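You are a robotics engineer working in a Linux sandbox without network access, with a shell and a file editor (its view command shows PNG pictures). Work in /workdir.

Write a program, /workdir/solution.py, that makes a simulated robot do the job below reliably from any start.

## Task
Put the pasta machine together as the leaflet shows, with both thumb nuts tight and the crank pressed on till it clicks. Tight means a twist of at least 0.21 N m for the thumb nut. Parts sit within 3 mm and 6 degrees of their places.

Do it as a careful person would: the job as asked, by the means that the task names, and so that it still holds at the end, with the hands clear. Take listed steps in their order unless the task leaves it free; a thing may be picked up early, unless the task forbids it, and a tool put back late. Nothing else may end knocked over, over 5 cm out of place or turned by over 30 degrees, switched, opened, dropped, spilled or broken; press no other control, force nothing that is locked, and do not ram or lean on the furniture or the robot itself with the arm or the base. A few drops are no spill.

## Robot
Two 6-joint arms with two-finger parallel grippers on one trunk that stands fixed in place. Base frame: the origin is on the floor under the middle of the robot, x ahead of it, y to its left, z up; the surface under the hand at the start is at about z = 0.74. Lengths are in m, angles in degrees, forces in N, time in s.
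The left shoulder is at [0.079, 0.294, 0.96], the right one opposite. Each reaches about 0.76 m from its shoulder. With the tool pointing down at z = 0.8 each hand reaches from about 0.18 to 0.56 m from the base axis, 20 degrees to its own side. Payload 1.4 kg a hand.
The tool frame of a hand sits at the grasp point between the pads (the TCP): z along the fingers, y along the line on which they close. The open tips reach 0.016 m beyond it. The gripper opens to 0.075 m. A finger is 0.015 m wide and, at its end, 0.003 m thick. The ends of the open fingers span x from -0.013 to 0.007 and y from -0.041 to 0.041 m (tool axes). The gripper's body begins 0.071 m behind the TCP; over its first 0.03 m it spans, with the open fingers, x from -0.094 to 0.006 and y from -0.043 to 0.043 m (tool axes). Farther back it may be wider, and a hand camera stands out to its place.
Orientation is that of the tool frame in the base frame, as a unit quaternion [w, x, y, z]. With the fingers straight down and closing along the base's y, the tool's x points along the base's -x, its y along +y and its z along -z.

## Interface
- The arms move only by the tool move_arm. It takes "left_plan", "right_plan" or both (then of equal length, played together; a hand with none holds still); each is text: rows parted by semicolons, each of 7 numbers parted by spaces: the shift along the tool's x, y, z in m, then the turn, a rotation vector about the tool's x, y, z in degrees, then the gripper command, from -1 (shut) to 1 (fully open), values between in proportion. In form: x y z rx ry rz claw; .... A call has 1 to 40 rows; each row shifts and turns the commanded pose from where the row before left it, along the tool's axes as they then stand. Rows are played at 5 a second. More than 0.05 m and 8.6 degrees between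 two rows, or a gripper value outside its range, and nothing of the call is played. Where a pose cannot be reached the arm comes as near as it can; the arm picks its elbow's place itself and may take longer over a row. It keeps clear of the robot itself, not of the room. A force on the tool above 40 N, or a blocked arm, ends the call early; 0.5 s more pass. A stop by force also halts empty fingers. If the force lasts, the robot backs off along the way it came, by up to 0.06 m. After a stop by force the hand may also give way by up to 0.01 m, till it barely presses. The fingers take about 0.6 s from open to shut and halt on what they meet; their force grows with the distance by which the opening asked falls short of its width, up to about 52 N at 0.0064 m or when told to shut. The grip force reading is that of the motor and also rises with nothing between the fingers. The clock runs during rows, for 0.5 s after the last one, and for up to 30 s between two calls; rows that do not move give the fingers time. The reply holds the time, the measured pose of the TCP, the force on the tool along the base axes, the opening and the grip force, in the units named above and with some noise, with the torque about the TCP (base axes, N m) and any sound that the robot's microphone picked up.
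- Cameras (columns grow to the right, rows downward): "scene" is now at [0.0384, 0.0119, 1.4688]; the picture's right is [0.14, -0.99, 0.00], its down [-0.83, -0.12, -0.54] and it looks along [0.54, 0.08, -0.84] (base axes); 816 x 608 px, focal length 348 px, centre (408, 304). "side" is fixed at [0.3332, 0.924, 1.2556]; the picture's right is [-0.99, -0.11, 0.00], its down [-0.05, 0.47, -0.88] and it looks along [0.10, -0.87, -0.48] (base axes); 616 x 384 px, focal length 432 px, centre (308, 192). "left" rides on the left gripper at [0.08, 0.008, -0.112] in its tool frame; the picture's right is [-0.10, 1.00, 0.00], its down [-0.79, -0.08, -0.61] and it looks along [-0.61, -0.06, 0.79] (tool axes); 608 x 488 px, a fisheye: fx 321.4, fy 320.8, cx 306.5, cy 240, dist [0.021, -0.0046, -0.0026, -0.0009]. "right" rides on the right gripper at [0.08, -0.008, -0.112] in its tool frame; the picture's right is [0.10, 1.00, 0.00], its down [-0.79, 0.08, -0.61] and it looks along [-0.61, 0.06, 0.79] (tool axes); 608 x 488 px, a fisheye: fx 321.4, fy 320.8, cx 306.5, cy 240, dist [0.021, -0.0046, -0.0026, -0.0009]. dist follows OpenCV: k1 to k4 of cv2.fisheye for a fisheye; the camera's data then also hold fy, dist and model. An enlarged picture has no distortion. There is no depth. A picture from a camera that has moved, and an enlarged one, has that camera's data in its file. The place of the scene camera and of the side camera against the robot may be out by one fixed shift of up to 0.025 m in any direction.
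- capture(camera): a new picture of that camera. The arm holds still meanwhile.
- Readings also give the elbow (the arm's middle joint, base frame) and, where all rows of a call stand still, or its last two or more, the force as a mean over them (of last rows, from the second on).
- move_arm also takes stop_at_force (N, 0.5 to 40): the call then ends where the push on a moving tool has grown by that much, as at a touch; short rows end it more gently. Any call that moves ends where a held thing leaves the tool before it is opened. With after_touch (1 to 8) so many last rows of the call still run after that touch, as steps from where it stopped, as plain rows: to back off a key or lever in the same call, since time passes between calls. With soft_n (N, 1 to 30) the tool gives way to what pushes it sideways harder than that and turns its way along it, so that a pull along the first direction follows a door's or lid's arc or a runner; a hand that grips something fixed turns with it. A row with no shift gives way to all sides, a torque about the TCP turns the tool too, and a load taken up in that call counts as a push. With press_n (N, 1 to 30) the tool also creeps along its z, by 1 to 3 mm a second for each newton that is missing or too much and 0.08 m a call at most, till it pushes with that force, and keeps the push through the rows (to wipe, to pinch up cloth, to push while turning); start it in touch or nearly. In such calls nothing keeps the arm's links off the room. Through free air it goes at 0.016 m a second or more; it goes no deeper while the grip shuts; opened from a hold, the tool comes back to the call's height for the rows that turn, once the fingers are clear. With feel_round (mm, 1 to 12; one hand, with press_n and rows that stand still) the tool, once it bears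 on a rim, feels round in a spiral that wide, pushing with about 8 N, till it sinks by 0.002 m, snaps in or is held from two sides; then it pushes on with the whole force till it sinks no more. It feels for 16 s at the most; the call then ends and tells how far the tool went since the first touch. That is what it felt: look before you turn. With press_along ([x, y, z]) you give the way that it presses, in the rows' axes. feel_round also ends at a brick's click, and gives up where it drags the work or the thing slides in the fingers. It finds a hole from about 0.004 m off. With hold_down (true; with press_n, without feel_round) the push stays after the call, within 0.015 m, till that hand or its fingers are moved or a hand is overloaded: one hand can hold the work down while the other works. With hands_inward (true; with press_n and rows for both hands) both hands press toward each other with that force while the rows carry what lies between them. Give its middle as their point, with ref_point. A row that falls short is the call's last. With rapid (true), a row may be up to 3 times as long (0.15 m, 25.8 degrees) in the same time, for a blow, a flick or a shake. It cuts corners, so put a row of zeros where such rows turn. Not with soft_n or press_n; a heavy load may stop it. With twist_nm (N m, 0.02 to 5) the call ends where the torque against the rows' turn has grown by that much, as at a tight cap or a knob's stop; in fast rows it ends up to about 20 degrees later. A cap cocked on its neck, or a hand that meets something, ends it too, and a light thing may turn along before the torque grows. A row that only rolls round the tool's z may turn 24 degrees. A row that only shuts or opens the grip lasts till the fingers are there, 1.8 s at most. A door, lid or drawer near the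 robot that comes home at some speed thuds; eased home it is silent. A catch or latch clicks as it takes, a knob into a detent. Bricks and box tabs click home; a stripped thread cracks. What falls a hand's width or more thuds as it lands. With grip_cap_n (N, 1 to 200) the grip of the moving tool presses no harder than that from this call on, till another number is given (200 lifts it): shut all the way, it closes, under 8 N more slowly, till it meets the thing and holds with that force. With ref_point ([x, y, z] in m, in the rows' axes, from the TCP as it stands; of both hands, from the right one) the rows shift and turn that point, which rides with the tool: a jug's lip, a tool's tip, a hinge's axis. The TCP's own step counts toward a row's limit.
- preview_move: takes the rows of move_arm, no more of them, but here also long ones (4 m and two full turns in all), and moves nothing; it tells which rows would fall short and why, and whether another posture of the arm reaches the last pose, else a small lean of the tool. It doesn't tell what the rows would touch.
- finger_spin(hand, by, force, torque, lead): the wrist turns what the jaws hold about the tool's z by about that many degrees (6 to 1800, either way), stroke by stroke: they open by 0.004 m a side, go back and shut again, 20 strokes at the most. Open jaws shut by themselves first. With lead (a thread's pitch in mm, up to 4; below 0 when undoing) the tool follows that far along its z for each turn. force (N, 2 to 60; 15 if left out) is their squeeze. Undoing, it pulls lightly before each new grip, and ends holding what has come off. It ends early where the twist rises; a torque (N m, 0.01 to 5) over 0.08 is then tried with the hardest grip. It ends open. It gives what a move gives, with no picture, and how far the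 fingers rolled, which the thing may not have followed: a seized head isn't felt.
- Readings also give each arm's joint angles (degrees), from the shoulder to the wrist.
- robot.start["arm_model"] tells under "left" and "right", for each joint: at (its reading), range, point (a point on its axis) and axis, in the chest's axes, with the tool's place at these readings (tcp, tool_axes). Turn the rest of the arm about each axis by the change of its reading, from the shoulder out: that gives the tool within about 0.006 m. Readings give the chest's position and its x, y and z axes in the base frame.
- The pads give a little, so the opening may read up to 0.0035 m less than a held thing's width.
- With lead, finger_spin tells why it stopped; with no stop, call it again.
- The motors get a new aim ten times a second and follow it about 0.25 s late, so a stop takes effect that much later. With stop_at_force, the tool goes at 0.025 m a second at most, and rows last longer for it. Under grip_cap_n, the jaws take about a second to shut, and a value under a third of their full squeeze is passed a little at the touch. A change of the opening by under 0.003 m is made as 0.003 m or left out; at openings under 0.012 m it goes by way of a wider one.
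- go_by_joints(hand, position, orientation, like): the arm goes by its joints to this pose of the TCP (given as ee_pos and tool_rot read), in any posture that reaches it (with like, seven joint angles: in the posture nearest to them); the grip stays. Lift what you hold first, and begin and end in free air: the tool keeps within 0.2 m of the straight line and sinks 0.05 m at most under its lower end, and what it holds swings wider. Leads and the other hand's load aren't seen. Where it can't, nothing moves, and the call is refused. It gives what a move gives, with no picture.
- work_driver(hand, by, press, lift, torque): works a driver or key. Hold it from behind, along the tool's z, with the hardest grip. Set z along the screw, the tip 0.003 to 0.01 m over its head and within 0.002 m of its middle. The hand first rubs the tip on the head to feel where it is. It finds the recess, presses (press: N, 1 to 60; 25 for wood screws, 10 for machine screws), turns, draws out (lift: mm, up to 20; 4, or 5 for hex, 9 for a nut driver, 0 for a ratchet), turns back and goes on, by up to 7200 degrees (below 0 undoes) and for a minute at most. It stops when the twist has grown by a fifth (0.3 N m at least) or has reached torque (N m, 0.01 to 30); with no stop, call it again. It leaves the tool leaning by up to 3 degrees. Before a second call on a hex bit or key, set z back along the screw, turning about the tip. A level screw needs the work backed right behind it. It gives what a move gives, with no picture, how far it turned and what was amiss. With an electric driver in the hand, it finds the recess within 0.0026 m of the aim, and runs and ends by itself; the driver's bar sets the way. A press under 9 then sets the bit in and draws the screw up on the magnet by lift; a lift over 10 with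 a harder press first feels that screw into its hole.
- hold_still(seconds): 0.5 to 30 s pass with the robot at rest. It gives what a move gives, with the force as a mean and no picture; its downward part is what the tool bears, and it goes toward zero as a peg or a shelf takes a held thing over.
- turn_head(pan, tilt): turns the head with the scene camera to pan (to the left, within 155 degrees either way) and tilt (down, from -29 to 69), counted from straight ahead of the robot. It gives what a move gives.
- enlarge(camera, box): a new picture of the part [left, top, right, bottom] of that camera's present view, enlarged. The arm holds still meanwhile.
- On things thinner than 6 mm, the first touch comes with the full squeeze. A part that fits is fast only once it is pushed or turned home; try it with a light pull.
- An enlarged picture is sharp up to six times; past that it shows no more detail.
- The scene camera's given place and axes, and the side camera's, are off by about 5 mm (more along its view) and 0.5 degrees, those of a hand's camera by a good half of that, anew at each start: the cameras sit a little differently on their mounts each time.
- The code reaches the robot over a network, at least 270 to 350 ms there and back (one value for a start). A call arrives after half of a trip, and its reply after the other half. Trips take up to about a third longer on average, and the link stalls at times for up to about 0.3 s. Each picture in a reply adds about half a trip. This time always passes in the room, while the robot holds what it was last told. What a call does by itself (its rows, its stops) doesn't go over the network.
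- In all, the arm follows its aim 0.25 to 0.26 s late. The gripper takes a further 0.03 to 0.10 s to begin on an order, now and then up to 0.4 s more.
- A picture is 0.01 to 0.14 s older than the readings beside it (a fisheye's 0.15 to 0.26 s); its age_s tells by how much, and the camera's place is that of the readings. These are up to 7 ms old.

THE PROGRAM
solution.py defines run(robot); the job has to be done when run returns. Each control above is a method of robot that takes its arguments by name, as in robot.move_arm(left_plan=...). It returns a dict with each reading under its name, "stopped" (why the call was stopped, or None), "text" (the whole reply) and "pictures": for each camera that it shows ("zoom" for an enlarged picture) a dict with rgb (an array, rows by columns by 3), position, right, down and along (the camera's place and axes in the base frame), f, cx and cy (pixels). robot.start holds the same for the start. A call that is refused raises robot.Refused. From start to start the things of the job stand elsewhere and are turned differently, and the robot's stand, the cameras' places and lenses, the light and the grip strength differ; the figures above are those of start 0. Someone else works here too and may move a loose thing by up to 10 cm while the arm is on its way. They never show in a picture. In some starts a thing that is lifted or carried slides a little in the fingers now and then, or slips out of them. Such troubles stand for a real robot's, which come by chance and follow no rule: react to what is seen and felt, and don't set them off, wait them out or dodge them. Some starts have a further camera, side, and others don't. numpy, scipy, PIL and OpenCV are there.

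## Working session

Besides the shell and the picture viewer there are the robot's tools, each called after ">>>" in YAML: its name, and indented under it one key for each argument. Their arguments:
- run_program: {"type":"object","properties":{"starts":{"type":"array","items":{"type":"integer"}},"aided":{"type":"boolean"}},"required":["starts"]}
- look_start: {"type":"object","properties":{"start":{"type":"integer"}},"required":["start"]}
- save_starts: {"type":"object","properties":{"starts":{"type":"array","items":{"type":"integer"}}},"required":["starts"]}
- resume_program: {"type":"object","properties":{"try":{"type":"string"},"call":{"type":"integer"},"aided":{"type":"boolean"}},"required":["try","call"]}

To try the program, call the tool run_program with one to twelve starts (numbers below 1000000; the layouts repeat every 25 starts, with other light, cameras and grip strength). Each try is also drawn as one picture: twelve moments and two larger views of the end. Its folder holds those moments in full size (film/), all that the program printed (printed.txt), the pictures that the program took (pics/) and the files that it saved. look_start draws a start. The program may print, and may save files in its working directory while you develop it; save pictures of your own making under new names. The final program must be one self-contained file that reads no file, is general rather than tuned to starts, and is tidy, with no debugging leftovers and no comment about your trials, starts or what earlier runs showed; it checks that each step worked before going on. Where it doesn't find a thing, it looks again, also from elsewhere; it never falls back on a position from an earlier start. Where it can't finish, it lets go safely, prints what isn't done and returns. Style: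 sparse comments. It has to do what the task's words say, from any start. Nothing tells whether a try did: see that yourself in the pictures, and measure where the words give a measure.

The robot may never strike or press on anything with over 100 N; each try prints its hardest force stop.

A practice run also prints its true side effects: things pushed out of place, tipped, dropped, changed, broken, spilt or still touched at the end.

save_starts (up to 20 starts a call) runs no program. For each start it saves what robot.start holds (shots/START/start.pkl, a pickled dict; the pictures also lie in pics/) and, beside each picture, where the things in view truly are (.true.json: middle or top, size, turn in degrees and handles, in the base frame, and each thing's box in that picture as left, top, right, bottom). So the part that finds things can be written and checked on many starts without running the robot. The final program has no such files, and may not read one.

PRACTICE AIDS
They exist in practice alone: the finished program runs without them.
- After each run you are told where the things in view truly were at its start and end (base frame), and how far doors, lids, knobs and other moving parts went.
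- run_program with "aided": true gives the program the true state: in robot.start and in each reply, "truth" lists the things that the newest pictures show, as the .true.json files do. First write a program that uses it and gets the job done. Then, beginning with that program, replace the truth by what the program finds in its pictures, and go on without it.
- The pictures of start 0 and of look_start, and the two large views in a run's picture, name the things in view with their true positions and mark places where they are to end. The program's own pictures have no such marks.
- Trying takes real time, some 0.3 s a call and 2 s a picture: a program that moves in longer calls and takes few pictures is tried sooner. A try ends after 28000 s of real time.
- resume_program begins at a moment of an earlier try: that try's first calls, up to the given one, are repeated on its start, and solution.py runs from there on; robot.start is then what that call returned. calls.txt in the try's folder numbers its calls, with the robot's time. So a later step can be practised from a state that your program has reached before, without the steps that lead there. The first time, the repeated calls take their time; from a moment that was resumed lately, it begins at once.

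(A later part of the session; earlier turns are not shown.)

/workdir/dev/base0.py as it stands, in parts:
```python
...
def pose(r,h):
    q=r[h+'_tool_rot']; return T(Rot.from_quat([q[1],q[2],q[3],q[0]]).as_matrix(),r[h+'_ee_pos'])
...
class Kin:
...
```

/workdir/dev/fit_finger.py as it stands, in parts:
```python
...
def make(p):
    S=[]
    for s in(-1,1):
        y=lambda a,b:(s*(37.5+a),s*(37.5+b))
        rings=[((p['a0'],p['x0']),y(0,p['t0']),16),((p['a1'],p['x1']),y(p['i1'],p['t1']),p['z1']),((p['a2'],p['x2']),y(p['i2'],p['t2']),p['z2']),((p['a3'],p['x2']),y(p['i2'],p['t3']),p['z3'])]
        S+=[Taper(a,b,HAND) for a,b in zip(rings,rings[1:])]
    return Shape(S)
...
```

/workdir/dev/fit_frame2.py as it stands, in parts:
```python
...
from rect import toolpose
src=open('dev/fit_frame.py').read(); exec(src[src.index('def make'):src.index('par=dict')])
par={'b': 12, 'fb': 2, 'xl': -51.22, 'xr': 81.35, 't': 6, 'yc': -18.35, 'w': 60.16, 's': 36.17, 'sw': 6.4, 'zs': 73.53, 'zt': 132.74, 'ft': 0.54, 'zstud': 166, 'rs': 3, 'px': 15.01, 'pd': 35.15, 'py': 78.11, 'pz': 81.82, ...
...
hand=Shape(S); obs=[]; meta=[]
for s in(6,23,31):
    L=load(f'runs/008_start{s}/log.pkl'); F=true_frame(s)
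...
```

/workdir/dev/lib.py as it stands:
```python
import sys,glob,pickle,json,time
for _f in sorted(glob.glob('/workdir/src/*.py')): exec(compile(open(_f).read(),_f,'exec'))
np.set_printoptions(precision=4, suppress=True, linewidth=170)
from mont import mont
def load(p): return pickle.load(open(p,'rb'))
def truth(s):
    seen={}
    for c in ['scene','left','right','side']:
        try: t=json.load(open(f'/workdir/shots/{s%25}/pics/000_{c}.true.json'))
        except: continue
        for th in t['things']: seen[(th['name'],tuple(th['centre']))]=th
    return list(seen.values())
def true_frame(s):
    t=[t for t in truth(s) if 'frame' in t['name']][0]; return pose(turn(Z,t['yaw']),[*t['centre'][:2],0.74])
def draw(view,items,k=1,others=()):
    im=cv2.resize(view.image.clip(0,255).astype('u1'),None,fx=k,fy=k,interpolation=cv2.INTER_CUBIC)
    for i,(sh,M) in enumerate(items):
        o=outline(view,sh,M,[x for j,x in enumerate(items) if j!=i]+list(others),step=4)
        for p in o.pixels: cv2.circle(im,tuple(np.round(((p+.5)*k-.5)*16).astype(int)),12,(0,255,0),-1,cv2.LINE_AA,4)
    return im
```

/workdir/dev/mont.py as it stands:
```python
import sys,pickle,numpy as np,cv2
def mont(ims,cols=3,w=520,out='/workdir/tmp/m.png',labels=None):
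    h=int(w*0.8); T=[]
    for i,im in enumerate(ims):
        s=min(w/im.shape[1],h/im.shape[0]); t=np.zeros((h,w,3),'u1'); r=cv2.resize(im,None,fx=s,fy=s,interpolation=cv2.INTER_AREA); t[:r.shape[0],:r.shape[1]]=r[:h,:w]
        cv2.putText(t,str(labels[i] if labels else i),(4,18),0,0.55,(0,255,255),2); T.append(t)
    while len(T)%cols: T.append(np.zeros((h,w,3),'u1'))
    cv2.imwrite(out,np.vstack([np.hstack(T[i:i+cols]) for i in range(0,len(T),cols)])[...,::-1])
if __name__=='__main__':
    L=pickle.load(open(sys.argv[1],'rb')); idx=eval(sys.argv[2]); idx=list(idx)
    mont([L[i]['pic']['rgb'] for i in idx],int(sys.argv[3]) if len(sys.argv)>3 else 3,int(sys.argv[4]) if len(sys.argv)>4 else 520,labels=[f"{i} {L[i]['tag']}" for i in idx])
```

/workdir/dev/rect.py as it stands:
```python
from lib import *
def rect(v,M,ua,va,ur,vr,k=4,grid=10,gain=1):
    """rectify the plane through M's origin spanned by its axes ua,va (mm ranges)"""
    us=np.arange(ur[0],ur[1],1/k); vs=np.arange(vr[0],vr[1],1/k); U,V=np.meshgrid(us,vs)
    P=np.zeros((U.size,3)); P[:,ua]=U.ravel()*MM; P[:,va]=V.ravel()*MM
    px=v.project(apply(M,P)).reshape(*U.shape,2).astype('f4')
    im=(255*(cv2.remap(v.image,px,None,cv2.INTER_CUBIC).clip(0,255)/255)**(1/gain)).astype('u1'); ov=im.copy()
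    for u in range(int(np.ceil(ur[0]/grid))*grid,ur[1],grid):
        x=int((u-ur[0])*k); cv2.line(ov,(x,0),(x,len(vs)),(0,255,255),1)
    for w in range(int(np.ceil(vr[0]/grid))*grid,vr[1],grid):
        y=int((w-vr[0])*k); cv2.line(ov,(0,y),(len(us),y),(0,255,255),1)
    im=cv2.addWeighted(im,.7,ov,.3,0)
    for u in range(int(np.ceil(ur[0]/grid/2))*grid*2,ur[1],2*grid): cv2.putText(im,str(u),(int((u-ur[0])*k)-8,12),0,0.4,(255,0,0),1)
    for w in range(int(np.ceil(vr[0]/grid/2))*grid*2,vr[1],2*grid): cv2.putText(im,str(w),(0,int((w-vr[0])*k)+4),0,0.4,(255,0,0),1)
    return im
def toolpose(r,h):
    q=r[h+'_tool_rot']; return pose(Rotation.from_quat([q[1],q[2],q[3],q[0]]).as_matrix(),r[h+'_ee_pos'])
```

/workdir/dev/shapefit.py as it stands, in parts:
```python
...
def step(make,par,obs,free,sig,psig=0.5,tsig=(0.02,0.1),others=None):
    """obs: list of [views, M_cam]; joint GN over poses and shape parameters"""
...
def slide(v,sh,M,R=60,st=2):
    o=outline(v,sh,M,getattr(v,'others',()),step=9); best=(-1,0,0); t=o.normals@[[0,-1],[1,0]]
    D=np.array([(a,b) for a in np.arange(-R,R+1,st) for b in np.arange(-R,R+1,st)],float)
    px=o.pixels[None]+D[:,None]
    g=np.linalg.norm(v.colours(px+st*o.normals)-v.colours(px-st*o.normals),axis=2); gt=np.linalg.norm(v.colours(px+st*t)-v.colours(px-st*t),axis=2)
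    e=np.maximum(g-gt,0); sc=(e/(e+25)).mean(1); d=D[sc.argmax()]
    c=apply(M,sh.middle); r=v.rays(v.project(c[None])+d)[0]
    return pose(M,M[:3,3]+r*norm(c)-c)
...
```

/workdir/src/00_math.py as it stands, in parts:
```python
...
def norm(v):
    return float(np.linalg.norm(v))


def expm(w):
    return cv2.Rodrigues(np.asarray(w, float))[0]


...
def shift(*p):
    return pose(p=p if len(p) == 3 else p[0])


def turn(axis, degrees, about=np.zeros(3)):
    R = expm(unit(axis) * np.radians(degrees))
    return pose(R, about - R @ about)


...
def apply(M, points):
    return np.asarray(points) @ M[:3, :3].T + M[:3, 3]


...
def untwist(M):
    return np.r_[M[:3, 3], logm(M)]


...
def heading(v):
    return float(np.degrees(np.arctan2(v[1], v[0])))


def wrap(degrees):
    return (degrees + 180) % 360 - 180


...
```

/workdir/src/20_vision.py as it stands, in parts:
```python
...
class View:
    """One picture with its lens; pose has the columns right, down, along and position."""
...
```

View /workdir/tmp/m.png

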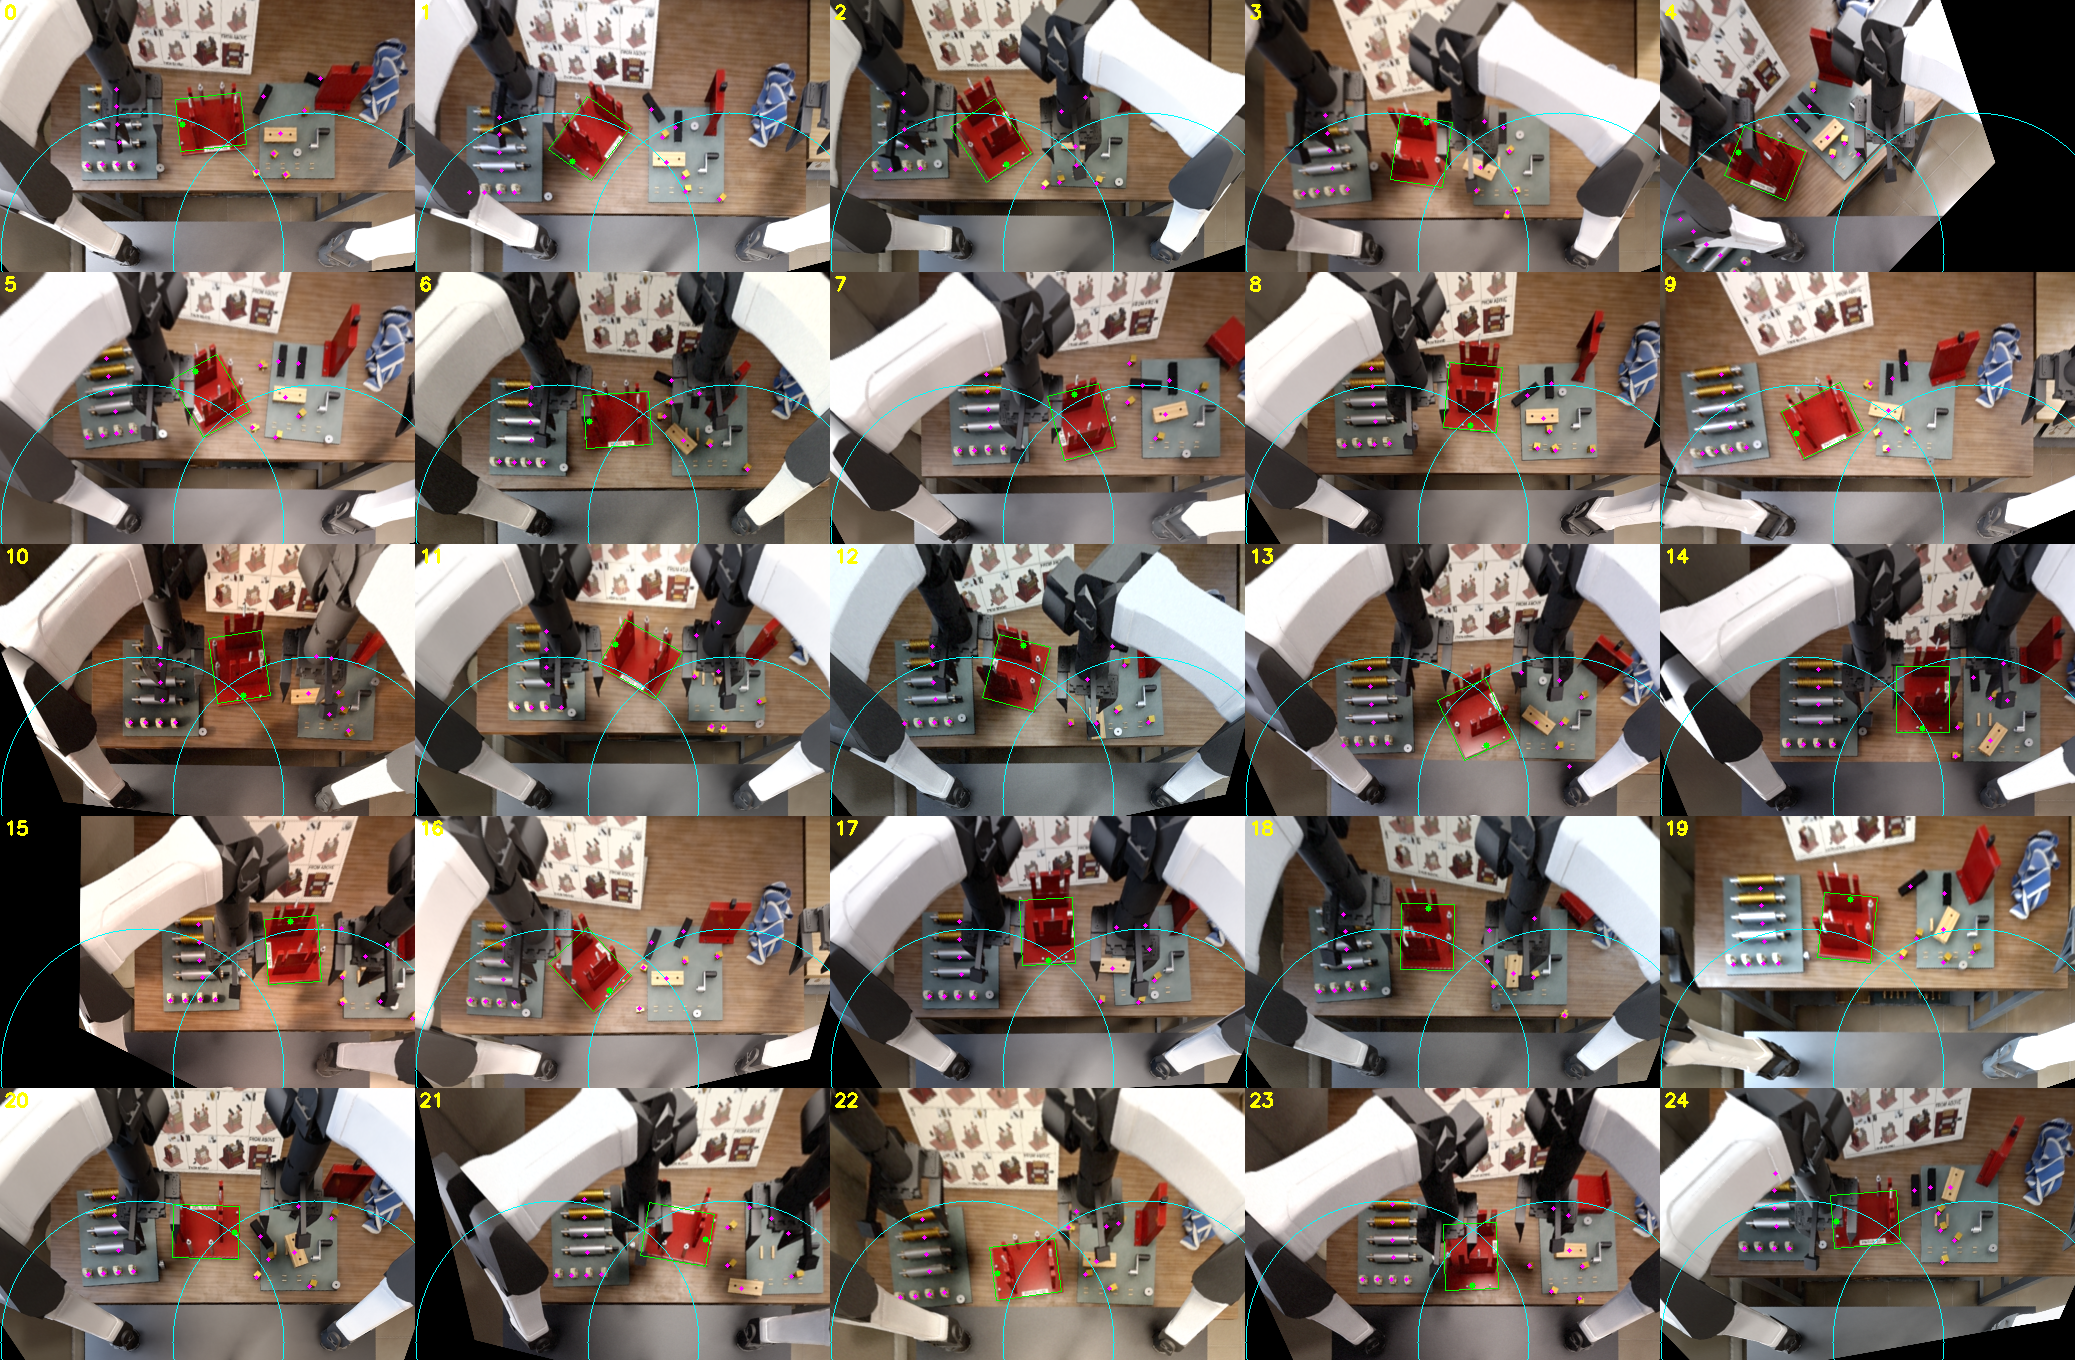

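```bash
cd /workdir && cat > /tmp/a.py <<'E'
import sys; sys.path.insert(0,'/workdir/dev')
from lib import *
import base0
for s in (0,4):
  r=load(f'shots/{s}/start.pkl')
  for h in('left','right'):
    K=base0.Kin(r['arm_model'][h]); q=np.radians([0,0,90,0,90,0]); A=np.eye(4)
    print(s,h,r['arm_model'][h]['at'])
    for i in range(6):
        print('  ',i,apply(A,K.pt[i]),A[:3,:3]@K.ax[i]); R=expm(K.ax[i]*(q[i]-K.q0[i])); A=A@pose(R,K.pt[i]-R@K.pt[i])
    print((A@K.M)[:3])
print(r['arm_model'].keys(), r['arm_model']['left'])
print([ (k,type(v)) for k,v in r.items()])
print({k:v for k,v in r['pictures']['left'].items() if k!='rgb'})
print([t for t in truth(13) if 'block' in t['name']])
for s in range(25): print(s,[t['centre'] for t in truth(s) if t['centre'][2]<0.745], end='; ')
E
python3 /tmp/a.py
```

```text
0 left [16.25, 13.59, 0.0, 87.76, 78.31, 90.4, 16.34]
   0 [0.06   0.3    0.9191] [ 0.  0. -1.]
   1 [0.08 0.3  0.96] [-0.  1.  0.]
   2 [0.0801 0.3    1.224 ] [-0.  1.  0.]
   3 [0.325 0.3   1.284] [-0.  1. -0.]
   4 [0.3989 0.3001 1.3235] [ 0. -0.  1.]
   5 [0.4343 0.3    1.284 ] [-1.  0.  0.]
[[-0.      0.      1.      0.5653]
 [-0.0001  1.     -0.      0.3   ]
 [-1.     -0.0001 -0.      1.24  ]]
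0 right [-26.98, 5.12, 0.0, 98.36, 76.13, 91.13, -26.81]
   0 [ 0.06   -0.3     0.9191] [0. 0. 1.]
   1 [ 0.08 -0.3   0.96] [0. 1. 0.]
   2 [ 0.08  -0.3    1.224] [0. 1. 0.]
   3 [ 0.325 -0.3    1.284] [0. 1. 0.]
   4 [ 0.399  -0.2999  1.3235] [ 0.0002  0.     -1.    ]
   5 [ 0.4343 -0.3     1.2841] [1.     0.     0.0002]
[[ 0.0002 -0.0001  1.      0.5652]
 [-0.0001  1.      0.0001 -0.2999]
 [-1.     -0.0001  0.0002  1.2401]]
4 left [-17.49, -3.11, 0.0, 106.23, 76.68, 90.37, -17.94]
   0 [0.06   0.3    0.9191] [ 0.  0. -1.]
   1 [0.08 0.3  0.96] [-0.  1.  0.]
   2 [0.08  0.3   1.224] [-0.  1.  0.]
   3 [0.325 0.3   1.284] [-0.  1.  0.]
   4 [0.399  0.3    1.3235] [-0. -0.  1.]
   5 [0.4343 0.3    1.284 ] [-1.     -0.0001 -0.    ]
[[ 0.     -0.0001  1.      0.5653]
 [ 0.0001  1.      0.0001  0.3   ]
 [-1.      0.0001  0.      1.2399]]
4 right [52.44, 34.9, 0.0, 57.65, 87.39, 90.25, 52.2]
   0 [ 0.06   -0.3     0.9191] [0. 0. 1.]
   1 [ 0.08 -0.3   0.96] [0. 1. 0.]
   2 [ 0.08  -0.3    1.224] [0. 1. 0.]
   3 [ 0.325 -0.3    1.284] [0. 1. 0.]
   4 [ 0.399  -0.3     1.3235] [ 0.0001 -0.     -1.    ]
   5 [ 0.4343 -0.3     1.284 ] [1. 0. 0.]
[[ 0.     -0.      1.      0.5653]
 [ 0.0001  1.      0.     -0.3   ]
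 [-1.      0.0001  0.      1.24  ]]
dict_keys(['left', 'right']) {'at': [-17.49, -3.11, 0.0, 106.23, 76.68, 90.37, -17.94], 'range': [[-148.0, 173.0], [-88.0, 118.0], [0.0, 0.0], [2.0, 175.0], [-88.0, 88.0], [2.0, 178.0], [-118.0, 118.0]], 'point': [[0.06, 0.3, -0.0409], [0.0791, 0.306, 0.0], [0.0791, 0.306, 0.0], [0.0654, 0.3017, 0.2636], [0.306, 0.3775, 0.2664], [0.3439, 0.3895, 0.1926], [0.3063, 0.3778, 0.1571]], 'axis': [[0.0, 0.0, -1.0], [-0.3006, 0.9538, 0.0], [0.0, 0.0, 0.0], [-0.3006, 0.9538, 0.0], [-0.3006, 0.9538, 0.0], [0.9538, 0.3006, 0.0035], [-0.0014, -0.0073, 1.0]], 'slides': [False, False, False, False, False, False, False], 'tcp': [0.2624, 0.3791, 0.0261], 'tool_axes': [[-1.0, 0.0079, -0.0013], [0.0079, 0.9999, 0.0073], [0.0014, 0.0073, -1.0]]}
[('stopped', <class 'NoneType'>), ('text', <class 'str'>), ('time', <class 'float'>), ('left_ee_pos', <class 'list'>), ('left_tool_rot', <class 'list'>), ('left_ft_force', <class 'list'>), ('left_ft_torque', <class 'list'>), ('left_finger_gap', <class 'float'>), ('left_finger_force', <class 'float'>), ('left_joint angles', <class 'list'>), ('left_elbow', <class 'list'>), ('right_ee_pos', <class 'list'>), ('right_tool_rot', <class 'list'>), ('right_ft_force', <class 'list'>), ('right_ft_torque', <class 'list'>), ('right_finger_gap', <class 'float'>), ('right_finger_force', <class 'float'>), ('right_joint angles', <class 'list'>), ('right_elbow', <class 'list'>), ('chest position', <class 'list'>), ('chest axes', <class 'list'>), ('head pan, tilt', <class 'list'>), ('pictures', <class 'dict'>), ('arm_model', <class 'dict'>)]
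{'position': array([0.1814, 0.3864, 1.0975]), 'right': array([0.1034, 0.9946, 0.0076]), 'down': array([ 0.786 , -0.0863,  0.6122]), 'along': array([ 0.6096, -0.0573, -0.7906]), 'f': 321.4, 'cx': 306.5, 'cy': 240.0, 'fy': 320.8, 'dist': array([ 0.021 , -0.0046, -0.0026, -0.0009]), 'model': 'fisheye', 'age_s': 0.168}
[{'name': 'bearing block', 'centre': [0.413, -0.376, 0.763], 'size': [0.019, 0.022, 0.029], 'yaw': 115.0, 'tilt': 0, 'foot_top_z': [0.749, 0.778], 'box': [389, 317, 410, 343]}, {'name': 'bearing block', 'centre': [0.171, -0.336, 0.75], 'size': [0.019, 0.022, 0.029], 'yaw': 175.0, 'tilt': 90, 'foot_top_z': [0.74, 0.759], 'box': [226, 354, 231, 367]}, {'name': 'bearing block', 'centre': [0.239, -0.293, 0.763], 'size': [0.019, 0.022, 0.029], 'yaw': -91.0, 'tilt': 0, 'foot_top_z': [0.749, 0.778], 'box': [251, 311, 270, 336]}, {'name': 'bearing block', 'centre': [0.321, -0.308, 0.763], 'size': [0.019, 0.022, 0.029], 'yaw': -36.0, 'tilt': 0, 'foot_top_z': [0.749, 0.778], 'box': [310, 305, 327, 329]}]
0 []; 1 []; 2 []; 3 []; 4 []; 5 []; 6 []; 7 []; 8 []; 9 []; 10 []; 11 []; 12 []; 13 []; 14 []; 15 []; 16 []; 17 []; 18 []; 19 []; 20 []; 21 []; 22 []; 23 []; 24 []; 
```

```bash
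cd /workdir && cat > src/30_kin.py <<'E'
# ---------------------------------------------------------------- arm geometry

def spin(k, angles):
    """Rotations about axis k, one for each angle (degrees), as poses."""
    c, s = np.cos(np.radians(angles)), np.sin(np.radians(angles))
    i, j = (k + 1) % 3, (k + 2) % 3
    M = np.zeros(np.shape(angles) + (4, 4))
    M[..., k, k] = M[..., 3, 3] = 1
    M[..., i, i], M[..., j, j], M[..., j, i], M[..., i, j] = c, c, s, -s
    return M


class Linkage:
    """Six joints in degrees: swing, shoulder, elbow, wrist pitch, wrist yaw and roll."""

    SHOULDER, UPPER, FORE, WRIST, TCP = 0.02, 0.264, (0.245, 0.06), 0.074, (0.044, 0, 0.1663)
    AXES = (2, 1, 1, 1, 2, 0)
    LISTED = [0, 1, 3, 4, 5, 6]

    def __init__(self, start, name):
        model, side = start["arm_model"][name], 1 if name == "right" else -1
        self.base = np.r_[model["point"][0][:2], model["point"][1][2]] + np.round(start["chest position"], 3)
        self.signs, self.zeros = np.array([side, 1, 1, 1, -side, side]), np.array([0, 0, 90, 0, 90, 0])
        self.low, self.high = np.sort([self.from_listed(ends) for ends in np.array(model["range"]).T], axis=0)
        self.links = [shift(self.base), shift(self.SHOULDER, 0, 0), shift(0, 0, self.UPPER),
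                      shift(self.FORE[0], 0, self.FORE[1]), shift(self.WRIST, 0, 0), np.eye(4)]
        self.tool = turn(Y, 90) @ shift(self.TCP)

    def from_listed(self, angles):
        return (np.asarray(angles)[self.LISTED] - self.zeros) * self.signs

    def chain(self, q):
        frames = [np.eye(4)]
        for i, (link, k) in enumerate(zip(self.links, self.AXES)):
            frames.append(frames[-1] @ link @ spin(k, q[..., i]))
        return frames[1:]

    def forward(self, q):
        return self.chain(q)[-1] @ self.tool

    def inverse(self, T):
        """Joint angles for tool poses, and how many degrees they keep from the joints' ends."""
        wrist = T[..., :3, 3] - T[..., :3, :3] @ self.TCP - self.base
        swung = np.degrees(np.arctan2(wrist[..., 1], wrist[..., 0]))
        R = spin(2, -swung)[..., :3, :3] @ T[..., :3, :3]
        y, z = R[..., 1], R[..., 2]
        pitch = np.arctan2(-z[..., 2], z[..., 0])
        out = np.hypot(wrist[..., 0], wrist[..., 1]) - self.SHOULDER - self.WRIST * np.cos(pitch)
        up = wrist[..., 2] + self.WRIST * np.sin(pitch)
        span, fore = np.hypot(out, up), np.hypot(*self.FORE)
        cosine = (self.UPPER ** 2 + span ** 2 - fore ** 2) / (2 * self.UPPER * span)
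        shoulder = np.arctan2(out, up) - np.arccos(np.clip(cosine, -1, 1))
        slope = (np.arctan2(self.UPPER * np.cos(shoulder) - up, out - self.UPPER * np.sin(shoulder))
                 + np.arctan2(self.FORE[1], self.FORE[0]))
        top = np.stack([np.sin(pitch), 0 * pitch, np.cos(pitch)], -1)
        roll = np.arctan2((y * top).sum(-1), (y * np.cross(top, z)).sum(-1))
        angles = [shoulder, slope - shoulder, pitch - slope, np.arcsin(np.clip(z[..., 1], -1, 1)), roll]
        q = wrap(np.stack([swung, *np.degrees(angles)], -1))
        return q, np.where(cosine < 1, self.margin(q), -90)

    def margin(self, q):
        stretch = (q[..., 2] + 66) / 2
        return np.minimum(np.minimum(q - self.low, self.high - q).min(-1), stretch)
E
cat > /tmp/a.py <<'E'
import sys; sys.path.insert(0,'/workdir/dev')
from lib import *
from rect import toolpose
st=load('shots/6/start.pkl')
for l in load('runs/008_start6/log.pkl')[::9]:
  for h in('left','right'):
    K=Linkage(st,h); q=K.from_listed(l['r'][h+'_joint angles']); T=toolpose(l['r'],h)
    print((untwist(inv(K.forward(q))@T)*1e3).round(1),(K.inverse(T)[0]-q).round(2),K.inverse(T)[1].round(1),l['r'][h+'_joint angles'][:2],l['r'][h+'_tool_rot'])
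print(K.low,K.high)
q=np.random.uniform(K.low,K.high,(5000,6)); t=time.time(); q2,m=K.inverse(K.forward(q)); print(time.time()-t,(np.abs(q2-q).max(1)<1e-6)[m>0].mean())
E
python3 /tmp/a.py
```

```text
[-0.1  0.1 -0.1 -0.3 -1.4  0. ] [-0.01 -0.05  0.02 -0.04  0.05 -0.01] 11.1 [25.6, 6.3] [0.005, 0.0, 1.0, 0.001]
[-0.2  0.4  0.1 -1.5  1.1 -2. ] [ 0.01  0.1  -0.1   0.01  0.11 -0.11] 9.4 [30.8, 15.2] [0.005, -0.001, 1.0, 0.0]
[ 0.5 -0.1  0.4  0.1  2.2  0.4] [-0.02  0.06  0.04  0.03 -0.   -0.  ] 38.4 [19.7, -12.0] [0.295, 0.124, 0.947, -0.037]
[-0.1  0.1  0.1 -0.1 -1.2  0. ] [ 0.02 -0.04  0.04 -0.07  0.01  0.02] 12.9 [-54.4, 3.0] [0.002, 0.422, 0.907, -0.003]
[ 0.4  0.  -0.3  1.2 -0.2 -0.5] [ 0.08  0.01 -0.12  0.16 -0.04  0.04] 34.3 [53.6, -4.5] [0.123, 0.908, 0.374, 0.146]
[-0.1 -0.2 -0.1  1.6 -1.1  0. ] [ 0.02 -0.03  0.01 -0.05 -0.09  0.02] 12.8 [-54.4, 3.1] [0.002, 0.422, 0.907, -0.003]
[-0.5  0.2  0.2 -0.5 -1.6  0.2] [-0.02  0.03 -0.04 -0.07 -0.05 -0.01] 33.2 [19.8, 17.7] [0.231, 0.585, 0.778, 0.007]
[ 0.1  0.2  0.2 -0.4  1.5  0. ] [0.04 0.06 0.   0.03 0.01 0.04] 12.8 [-54.5, 3.1] [0.002, 0.422, 0.907, -0.002]
[-0.4  0.2 -0.2 -0.6 -2.3 -0.1] [ 0.01 -0.07  0.06 -0.13 -0.01  0.01] 20.9 [37.6, 35.0] [0.194, 0.443, 0.874, -0.044]
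[ 0.   0.3  0.2 -0.4  1.5  0. ] [ 0.06  0.07 -0.01  0.03  0.01  0.06] 12.8 [-54.5, 3.1] [0.002, 0.422, 0.907, -0.002]
[ 0.2  0.   0.1  1.   0.7 -0.7] [ 0.04 -0.    0.04  0.01 -0.06  0.  ] 12.6 [-54.0, 3.9] [0.001, -0.419, 0.908, 0.001]
[ 0.1 -0.1 -0.5  0.9  1.3 -0.5] [ 0.02  0.06 -0.2   0.17 -0.09 -0.01] 5.8 [60.0, 52.4] [-0.08, 0.778, -0.622, 0.024]
[ 0.2 -0.1 -0.1  0.2  2.5 -0.7] [-0.02  0.08 -0.08  0.14  0.   -0.06] 12.5 [-54.0, 3.9] [0.0, -0.419, 0.908, 0.001]
[-0.1  0.7  0.5 -1.2  1.7 -0.9] [ 0.08 -0.02  0.14 -0.03 -0.09  0.  ] 11.0 [48.6, 49.0] [-0.23, 0.822, -0.517, -0.058]
[-0.2 -0.  -0.1  0.1  0.8 -0.7] [-0.    0.09 -0.1   0.06  0.   -0.04] 12.4 [-54.0, 3.8] [0.0, -0.419, 0.908, 0.001]
[-0.1 -0.2 -0.5  1.8  0.3 -0.9] [ 0.03 -0.13  0.16 -0.13 -0.04 -0.04] 13.5 [63.6, 45.8] [-0.14, 0.948, -0.275, 0.073]
[-148.  -88.  -88.  -88.  -88. -118.] [173. 118.  85.  88.  88. 118.]
0.007922172546386719 0.9290798839968363
```

```bash
cd /workdir && cat > dev/exp0.py <<'E'
"""experiment driver on top of src"""
from lib import *
from rect import toolpose
class XArm(Linkage):
    def __init__(s,bot,name):
        super().__init__(bot.rb.start,name); s.bot=bot; s.name=name; s.cmd=s.q(); s.claw=1
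    def q(s):
        r=s.bot.r; q=s.from_listed(r[s.name+'_joint angles']); T=toolpose(r,s.name); A=s.forward(q)
        J=np.array([untwist(inv(A)@s.forward(q+e*.01))/.01 for e in np.eye(6)]).T; w=np.array([1e4]*3+[1e3]*3)
        Jw=J*w[:,None]; return q+np.linalg.solve(Jw.T@Jw+np.eye(6)/.04**2,Jw.T@(untwist(inv(A)@T)*w))
    def rows(s,qs):
        R=[]; q0=s.cmd
        for q in qs:
            n=1
            while True:
                Ts=s.forward(np.linspace(q0,q,n+1)); D=[untwist(inv(a)@b) for a,b in zip(Ts,Ts[1:])]
                if max(norm(d[:3]) for d in D)<.04 and max(norm(d[3:]) for d in D)<np.radians(8): break
                n+=1
            R+=[' '.join(f'{x:.6f}' for x in (*d[:3],*np.degrees(d[3:]),s.claw)) for d in D]; q0=q
        return R
    def play(s,*qs,**k):
        R=s.rows(qs); s.cmd=np.array(qs[-1],float)
        for i in range(0,len(R),40):
            r=s.bot.r=s.bot.rb.move_arm(**{s.name+'_plan':'; '.join(R[i:i+40])},**k)
            if r['stopped'] or any('out of reach' in k for k in r): print('STOP',r['stopped'],[r[k] for k in r if 'out of reach' in k])
        return r
class XBot:
    def __init__(s,robot):
        s.rb=robot; s.r=robot.start; s.arms={h:XArm(s,h) for h in('left','right')}; s.log=[]
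    def note(s,**k): s.log.append(dict(r={k:v for k,v in s.r.items() if k not in('pictures','arm_model','text','truth')},cmd={h:a.cmd.copy() for h,a in s.arms.items()},q={h:a.q() for h,a in s.arms.items()},**k))
    def shot(s,cam,tag='',box=None):
        r=s.rb.capture(camera=cam) if box is None else s.rb.enlarge(camera=cam,box=[int(b) for b in box])
        p=r['pictures'][cam if box is None else 'zoom']; s.r={**s.r,**r}; s.note(tag=tag,cam=cam,pic=p); return p
    def park(s):
        pan=s.rb.start['head pan, tilt'][0]
        for a,sg in ((s.arms['left'],1),(s.arms['right'],-1)):
            az=sg*80+pan*.8; q=a.inverse(shift(a.base[0],a.base[1],0.98)@turn(Z,az)@shift(.19,0,0)@turn(Y,180))[0]; q1=q.copy(); q1[0]=a.cmd[0]+.3*(q[0]-a.cmd[0]); a.play(q1,q)
    def save(s): pickle.dump(s.log,open('log.pkl','wb'))
def tool(p,yaw=0,lean=0,az=0): return shift(np.array(p,float))@turn(Z,az)@turn(Y,-lean)@turn(Z,yaw-az)@turn(Y,180)
E
cat > solution.py <<'E'
import sys,os; sys.path.insert(0,'/workdir/dev')
from exp0 import *
def run(robot):
    t0=time.time(); b=XBot(robot); s=int(os.getcwd().split('start')[-1]); F=true_frame(s); b.park(); a=b.arms['left']
    print(robot.preview_move(left_plan='0 0 0 0 0 0 1; 0 0 0.001 0 0 0 1')['text'])
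    c=F[:3,3]; az=heading(c-a.base); d=turn(Z,az)[:3,0]
    q0,m=a.inverse(tool(c-.1*d+[0,0,.215],az+20,20,az)); print(q0,m,time.time()-t0,b.r['time'])
    a.play(q0+[0,-25,0,0,0,0],q0)
    ang=np.r_[np.arange(0,1.3,.2),np.arange(1.0,-1.3,-.2),np.arange(-1.0,1.3,.2)]
    for x in ang:
        q=q0+x*np.array([1,1,-1,1.5,1.5,1.5]); a.play(q,q); b.note(tag='after'); b.shot('left','hand')
    print(time.time()-t0,b.r['time'])
    for k in range(4): b.r=robot.hold_still(seconds=3); b.note(tag='hold')
    rng=np.random.default_rng(0)
    for k in range(40):
        q=q0+rng.normal(0,1.5,6); a.play(q,q); b.note(tag='rand')
    print(time.time()-t0,b.r['time']); print(b.r['text'])
    b.save()
E
```

```text
(no output)
```

>>> run_program:
  starts: [6,23]

```text
start 6: the program ran to its end; ended at 136 s after 110 calls; force stops 0; side effects: none; picture: runs/011_start6/film.png
truly, at the start (base frame, m): pasta machine frame middle [0.432, 0.09, 0.823], turned -86.0 degrees; drive roller middle [0.361, 0.392, 0.769], turned -1.0 degrees; smooth roller middle [0.423, 0.397, 0.769], turned -1.0 degrees; grooved roller middle [0.485, 0.395, 0.769], turned -1.0 degrees; grooved roller middle [0.547, 0.393, 0.769], turned -1.0 degrees; gear middle [0.286, 0.505, 0.764], turned -1.0 degrees; gear middle [0.285, 0.453, 0.764], turned -1.0 degrees; gear middle [0.283, 0.401, 0.764], turned -1.0 degrees; gear middle [0.282, 0.349, 0.764], turned -1.0 degrees; bearing block middle [0.493, -0.098, 0.754], turned 172.0 degrees; bearing block middle [0.344, -0.235, 0.763], turned 60.0 degrees; bearing block middle [0.444, -0.073, 0.751], turned -3.0 degrees; bearing block middle [0.259, -0.365, 0.763], turned 143.0 degrees; keeper bar middle [0.57, -0.099,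 0.754], turned 152.0 degrees; keeper bar middle [0.526, -0.194, 0.756], turned 85.0 degrees; feed table middle [0.362, -0.139, 0.76], turned -137.0 degrees
truly, at the end (base frame, m): pasta machine frame middle [0.432, 0.09, 0.823], turned -86.0 degrees; drive roller middle [0.361, 0.392, 0.769], turned -1.0 degrees; smooth roller middle [0.423, 0.397, 0.769], turned -1.0 degrees; grooved roller middle [0.485, 0.395, 0.769], turned -1.0 degrees; grooved roller middle [0.547, 0.393, 0.769], turned -1.0 degrees; gear middle [0.286, 0.505, 0.764], turned -1.0 degrees; gear middle [0.285, 0.453, 0.764], turned -1.0 degrees; gear middle [0.283, 0.401, 0.764], turned -1.0 degrees; gear middle [0.282, 0.349, 0.764], turned -1.0 degrees; bearing block middle [0.493, -0.098, 0.754], turned 172.0 degrees; bearing block middle [0.344, -0.235, 0.763], turned 60.0 degrees; bearing block middle [0.444, -0.073, 0.751], turned -3.0 degrees; bearing block middle [0.259, -0.365, 0.763], turned 143.0 degrees; keeper bar middle [0.57, -0.099, 0.754], turned 152.0 degrees; keeper bar middle [0.526, -0.194, 0.756], turned 85.0 degrees; feed table middle [0.362, -0.139, 0.76], turned -137.0 degrees
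every row is in reach
[-26.6586   2.9608  17.3307  49.7303  -0.9528 -17.381 ] 38.26967108472698 4.511806488037109 7.8
60.29950547218323 68.4
98.22711968421936 135.8
time: 135.8
left_ee_pos: [0.3476, 0.109, 0.9809]
left_tool_rot: [0.183, 0.09, 0.97, -0.132]
left_ft_force: [0.4, -0.4, 1.9]
left_ft_torque: [0.06, 0.02, 0.03]
left_finger_gap: 0.075
left_finger_force: 0.1
left_joint angles: [28.5, 1.4, 0.0, 104.6, 48.4, 84.5, 19.1]
left_elbow: [0.0829, 0.2868, 1.224]
right_ee_pos: [0.1124, -0.4824, 0.9806]
right_tool_rot: [0.0, 0.602, 0.799, -0.003]
right_ft_force: [-0.3, -0.7, -0.3]
right_ft_torque: [-0.01, 0.04, 0.05]
right_finger_gap: 0.075
right_finger_force: 0.0
right_joint angles: [-73.8, -8.5, 0.0, 112.3, 76.0, 90.2, 0.2]
right_elbow: [0.0549, -0.2819, 1.221]
left joints allow a turn about the tool's z of: [140.0, -100.0]
chest position: [-0.0, -0.0001, 0.9601]
chest axes: [[1.0, 0.0, 0.0], [0.0, 1.0, 0.0], [0.0, 0.0, 1.0]]
head pan, tilt: [7.4, 60.3]

start 23: the program ran to its end; ended at 145 s after 110 calls; force stops 0; side effects: none; picture: runs/011_start23/film.png
truly, at the start (base frame, m): pasta machine frame middle [0.36, 0.008, 0.823], turned 2.0 degrees; drive roller middle [0.356, 0.279, 0.769], turned 0.0 degrees; smooth roller middle [0.418, 0.285, 0.769], turned 0.0 degrees; grooved roller middle [0.48, 0.285, 0.769], turned 0.0 degrees; grooved roller middle [0.542, 0.285, 0.769], turned 0.0 degrees; gear middle [0.278, 0.39, 0.764], turned 0.0 degrees; gear middle [0.278, 0.338, 0.764], turned 0.0 degrees; gear middle [0.278, 0.286, 0.764], turned 0.0 degrees; gear middle [0.278, 0.234, 0.764], turned 0.0 degrees; bearing block middle [0.212, -0.372, 0.751], turned -87.0 degrees; bearing block middle [0.239, -0.273, 0.763],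 turned 154.0 degrees; bearing block middle [0.328, -0.195, 0.754], turned 91.0 degrees; bearing block middle [0.326, -0.38, 0.763], turned -164.0 degrees; keeper bar middle [0.528, -0.279, 0.756], turned -76.0 degrees; keeper bar middle [0.503, -0.331, 0.756], turned -86.0 degrees; feed table middle [0.381, -0.336, 0.762], turned -87.0 degrees
truly, at the end (base frame, m): pasta machine frame middle [0.36, 0.008, 0.823], turned 2.0 degrees; drive roller middle [0.356, 0.279, 0.769], turned 0.0 degrees; smooth roller middle [0.418, 0.285, 0.769], turned 0.0 degrees; grooved roller middle [0.48, 0.285, 0.769], turned 0.0 degrees; grooved roller middle [0.542, 0.285, 0.769], turned 0.0 degrees; gear middle [0.278, 0.39, 0.764], turned 0.0 degrees; gear middle [0.278, 0.338, 0.764], turned 0.0 degrees; gear middle [0.278, 0.286, 0.764], turned 0.0 degrees; gear middle [0.278, 0.234, 0.764], turned 0.0 degrees; bearing block middle [0.212, -0.372, 0.751], turned -87.0 degrees; bearing block middle [0.239, -0.273, 0.763], turned 154.0 degrees; bearing block middle [0.328, -0.195, 0.754], turned 91.0 degrees; bearing block middle [0.326, -0.38, 0.763], turned -164.0 degrees; keeper bar middle [0.528, -0.279, 0.756], turned -76.0 degrees; keeper bar middle [0.503, -0.331, 0.756], turned -86.0 degrees; feed table middle [0.381, -0.336, 0.762], turned -87.0 degrees
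every row is in reach
[-41.36     1.1171  19.2433  49.6626  -0.9798 -17.3068] 38.337397347619174 5.35584831237793 8.4
64.57674479484558 74.7
101.70537424087524 145.1
time: 145.1
left_ee_pos: [0.2843, 0.0494, 0.9793]
left_tool_rot: [0.165, 0.214, 0.951, -0.152]
left_ft_force: [0.5, 0.2, -0.4]
left_ft_torque: [-0.01, 0.0, 0.0]
left_finger_gap: 0.0749
left_finger_force: 0.1
left_joint angles: [43.1, -0.4, 0.0, 106.8, 48.1, 84.7, 19.0]
left_elbow: [0.073, 0.288, 1.224]
right_ee_pos: [0.0891, -0.4854, 0.9799]
right_tool_rot: [-0.001, 0.648, 0.761, -0.002]
right_ft_force: [-0.7, -0.2, -0.1]
right_ft_torque: [0.01, 0.01, 0.02]
right_finger_gap: 0.0749
right_finger_force: 0.0
right_joint angles: [-80.9, -8.9, 0.0, 112.8, 76.0, 90.2, -0.1]
right_elbow: [0.0571, -0.279, 1.221]
left joints allow a turn about the tool's z of: [140.0, -100.0]
chest position: [-0.0001, -0.0001, 0.96]
chest axes: [[1.0, 0.0, 0.0], [0.0, 1.0, 0.0], [0.0, 0.0, 1.0]]
head pan, tilt: [-1.2, 62.2]
```

```bash
cd /workdir && cat > dev/backlash.py <<'E'
from shapefit import *
from rect import toolpose
src=open('dev/fit_frame2.py').read(); exec(src[src.index("src=open"):src.index('for s in(6,23,31)')])
import matplotlib; 
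E
python3 -c "import matplotlib; print(matplotlib.__version__)"; cat > dev/plot.py <<'E'
import numpy as np,cv2
COL=[(255,0,0),(0,140,0),(0,0,255),(200,120,0),(160,0,160),(0,150,150)]
def panel(series,title='',w=320,h=240,lines=True):
    im=np.full((h,w,3),255,'u1'); X=np.concatenate([s[0] for s in series]); Y=np.concatenate([s[1] for s in series])
    x0,x1,y0,y1=X.min(),X.max()+1e-9,Y.min(),Y.max()+1e-9
    f=lambda x,y:np.c_[35+(np.asarray(x)-x0)/(x1-x0)*(w-45),h-20-(np.asarray(y)-y0)/(y1-y0)*(h-40)].astype(np.int32)
    if y0<0<y1: cv2.polylines(im,[f([x0,x1],[0,0])],False,(200,200,200))
    if x0<0<x1: cv2.polylines(im,[f([0,0],[y0,y1])],False,(200,200,200))
    for (x,y),c in zip(series,COL*3):
        p=f(x,y)
        if lines: cv2.polylines(im,[p],False,c,1,cv2.LINE_AA)
        for q in p: cv2.circle(im,tuple(map(int,q)),2,c,-1)
    for t,p in((title,(60,12)),(f'{y1:.3g}',(0,24)),(f'{y0:.3g}',(0,h-20)),(f'{x0:.3g}',(30,h-4)),(f'{x1:.3g}',(w-45,h-4))): cv2.putText(im,t,p,0,0.42,(0,0,0),1)
    return im
def sheet(ps,cols,out='/workdir/tmp/m.png'):
    ps=list(ps)
    while len(ps)%cols: ps.append(ps[0]*0)
    cv2.imwrite(out,np.vstack([np.hstack(ps[i:i+cols]) for i in range(0,len(ps),cols)])[...,::-1])
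E
cat > dev/backlash.py <<'E'
from shapefit import *
from rect import toolpose
from plot import *
src=open('dev/fit_frame2.py').read(); exec(src[src.index("src=open"):src.index('for s in(6,23,31)')])
P=[]
for s in(6,23):
    L=load(f'runs/011_start{s}/log.pkl'); F=true_frame(s); K=Linkage(load(f'shots/{s}/start.pkl'),'left'); R=[]; M=None
    for l in L:
        if l['tag']!='hand': continue
        v=View(l['pic']); T=toolpose(l['r'],'left'); C=inv(T)@v.pose; v.others=[(hand,inv(C))]
        if M is None: C0=C
        ob=[[[v],slide(v,make(par),inv(v.pose)@F,36,2) if M is None else inv(v.pose)@Fl]]
        for sg in((7,6,5,4,4,3) if M is None else ())+(3,2,2,1.5,1,1,1): sup=step(make,par,ob,[],sg)
        M=ob[0][1]; Fl=v.pose@M; R.append((l['cmd']['left'],l['q']['left'],K.inverse(F@inv(M)@inv(C0))[0]))
    c,q,t=np.array(R).transpose(1,0,2); e=t-q; e-=e.mean(0)
    P+=[panel([(c[:,j]-c[0,j],q[:,j]-c[0,j]),(c[:,j]-c[0,j],q[:,j]+e[:,j]-c[0,j])],f'{s} J{j+1} read,true vs cmd') for j in range(6)]
    P+=[panel([((c-q)[:,j],e[:,j])],f'J{j+1} err vs lag') for j in range(6)]
    Q=[l for l in L if l['tag']=='rand']; c=np.array([l['cmd']['left'] for l in Q]); q=np.array([l['q']['left'] for l in Q])
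    P+=[panel([(c[1:,j]-q[:-1,j],(c-q)[1:,j])],f'J{j+1} lag vs step',lines=False) for j in range(6)]
    print(np.array([l['cmd']['left']-l['q']['left'] for l in L if l['tag'] in('hold','hand')][-5:]).round(2))
sheet(P,6)
E
python3 dev/backlash.py
```

```text
[[ 0.14  0.55 -0.54  0.54  0.37  0.35]
 [ 0.13  0.56 -0.53  0.54  0.37  0.35]
 [ 0.13  0.57 -0.52  0.53  0.37  0.35]
 [ 0.13  0.54 -0.48  0.51  0.37  0.34]
 [ 0.13  0.53 -0.46  0.51  0.34  0.34]]
[[ 0.05  0.32 -0.36  0.35  0.53  0.35]
 [ 0.05  0.32 -0.35  0.35  0.53  0.34]
 [ 0.03  0.3  -0.31  0.32  0.52  0.34]
 [ 0.02  0.3  -0.3   0.32  0.52  0.33]
 [ 0.01  0.27 -0.26  0.31  0.52  0.33]]Traceback (most recent call last):
  File "<string>", line 1, in <module>
    import matplotlib; print(matplotlib.__version__)
    ^^^^^^^^^^^^^^^^^
ModuleNotFoundError: No module named 'matplotlib'
```

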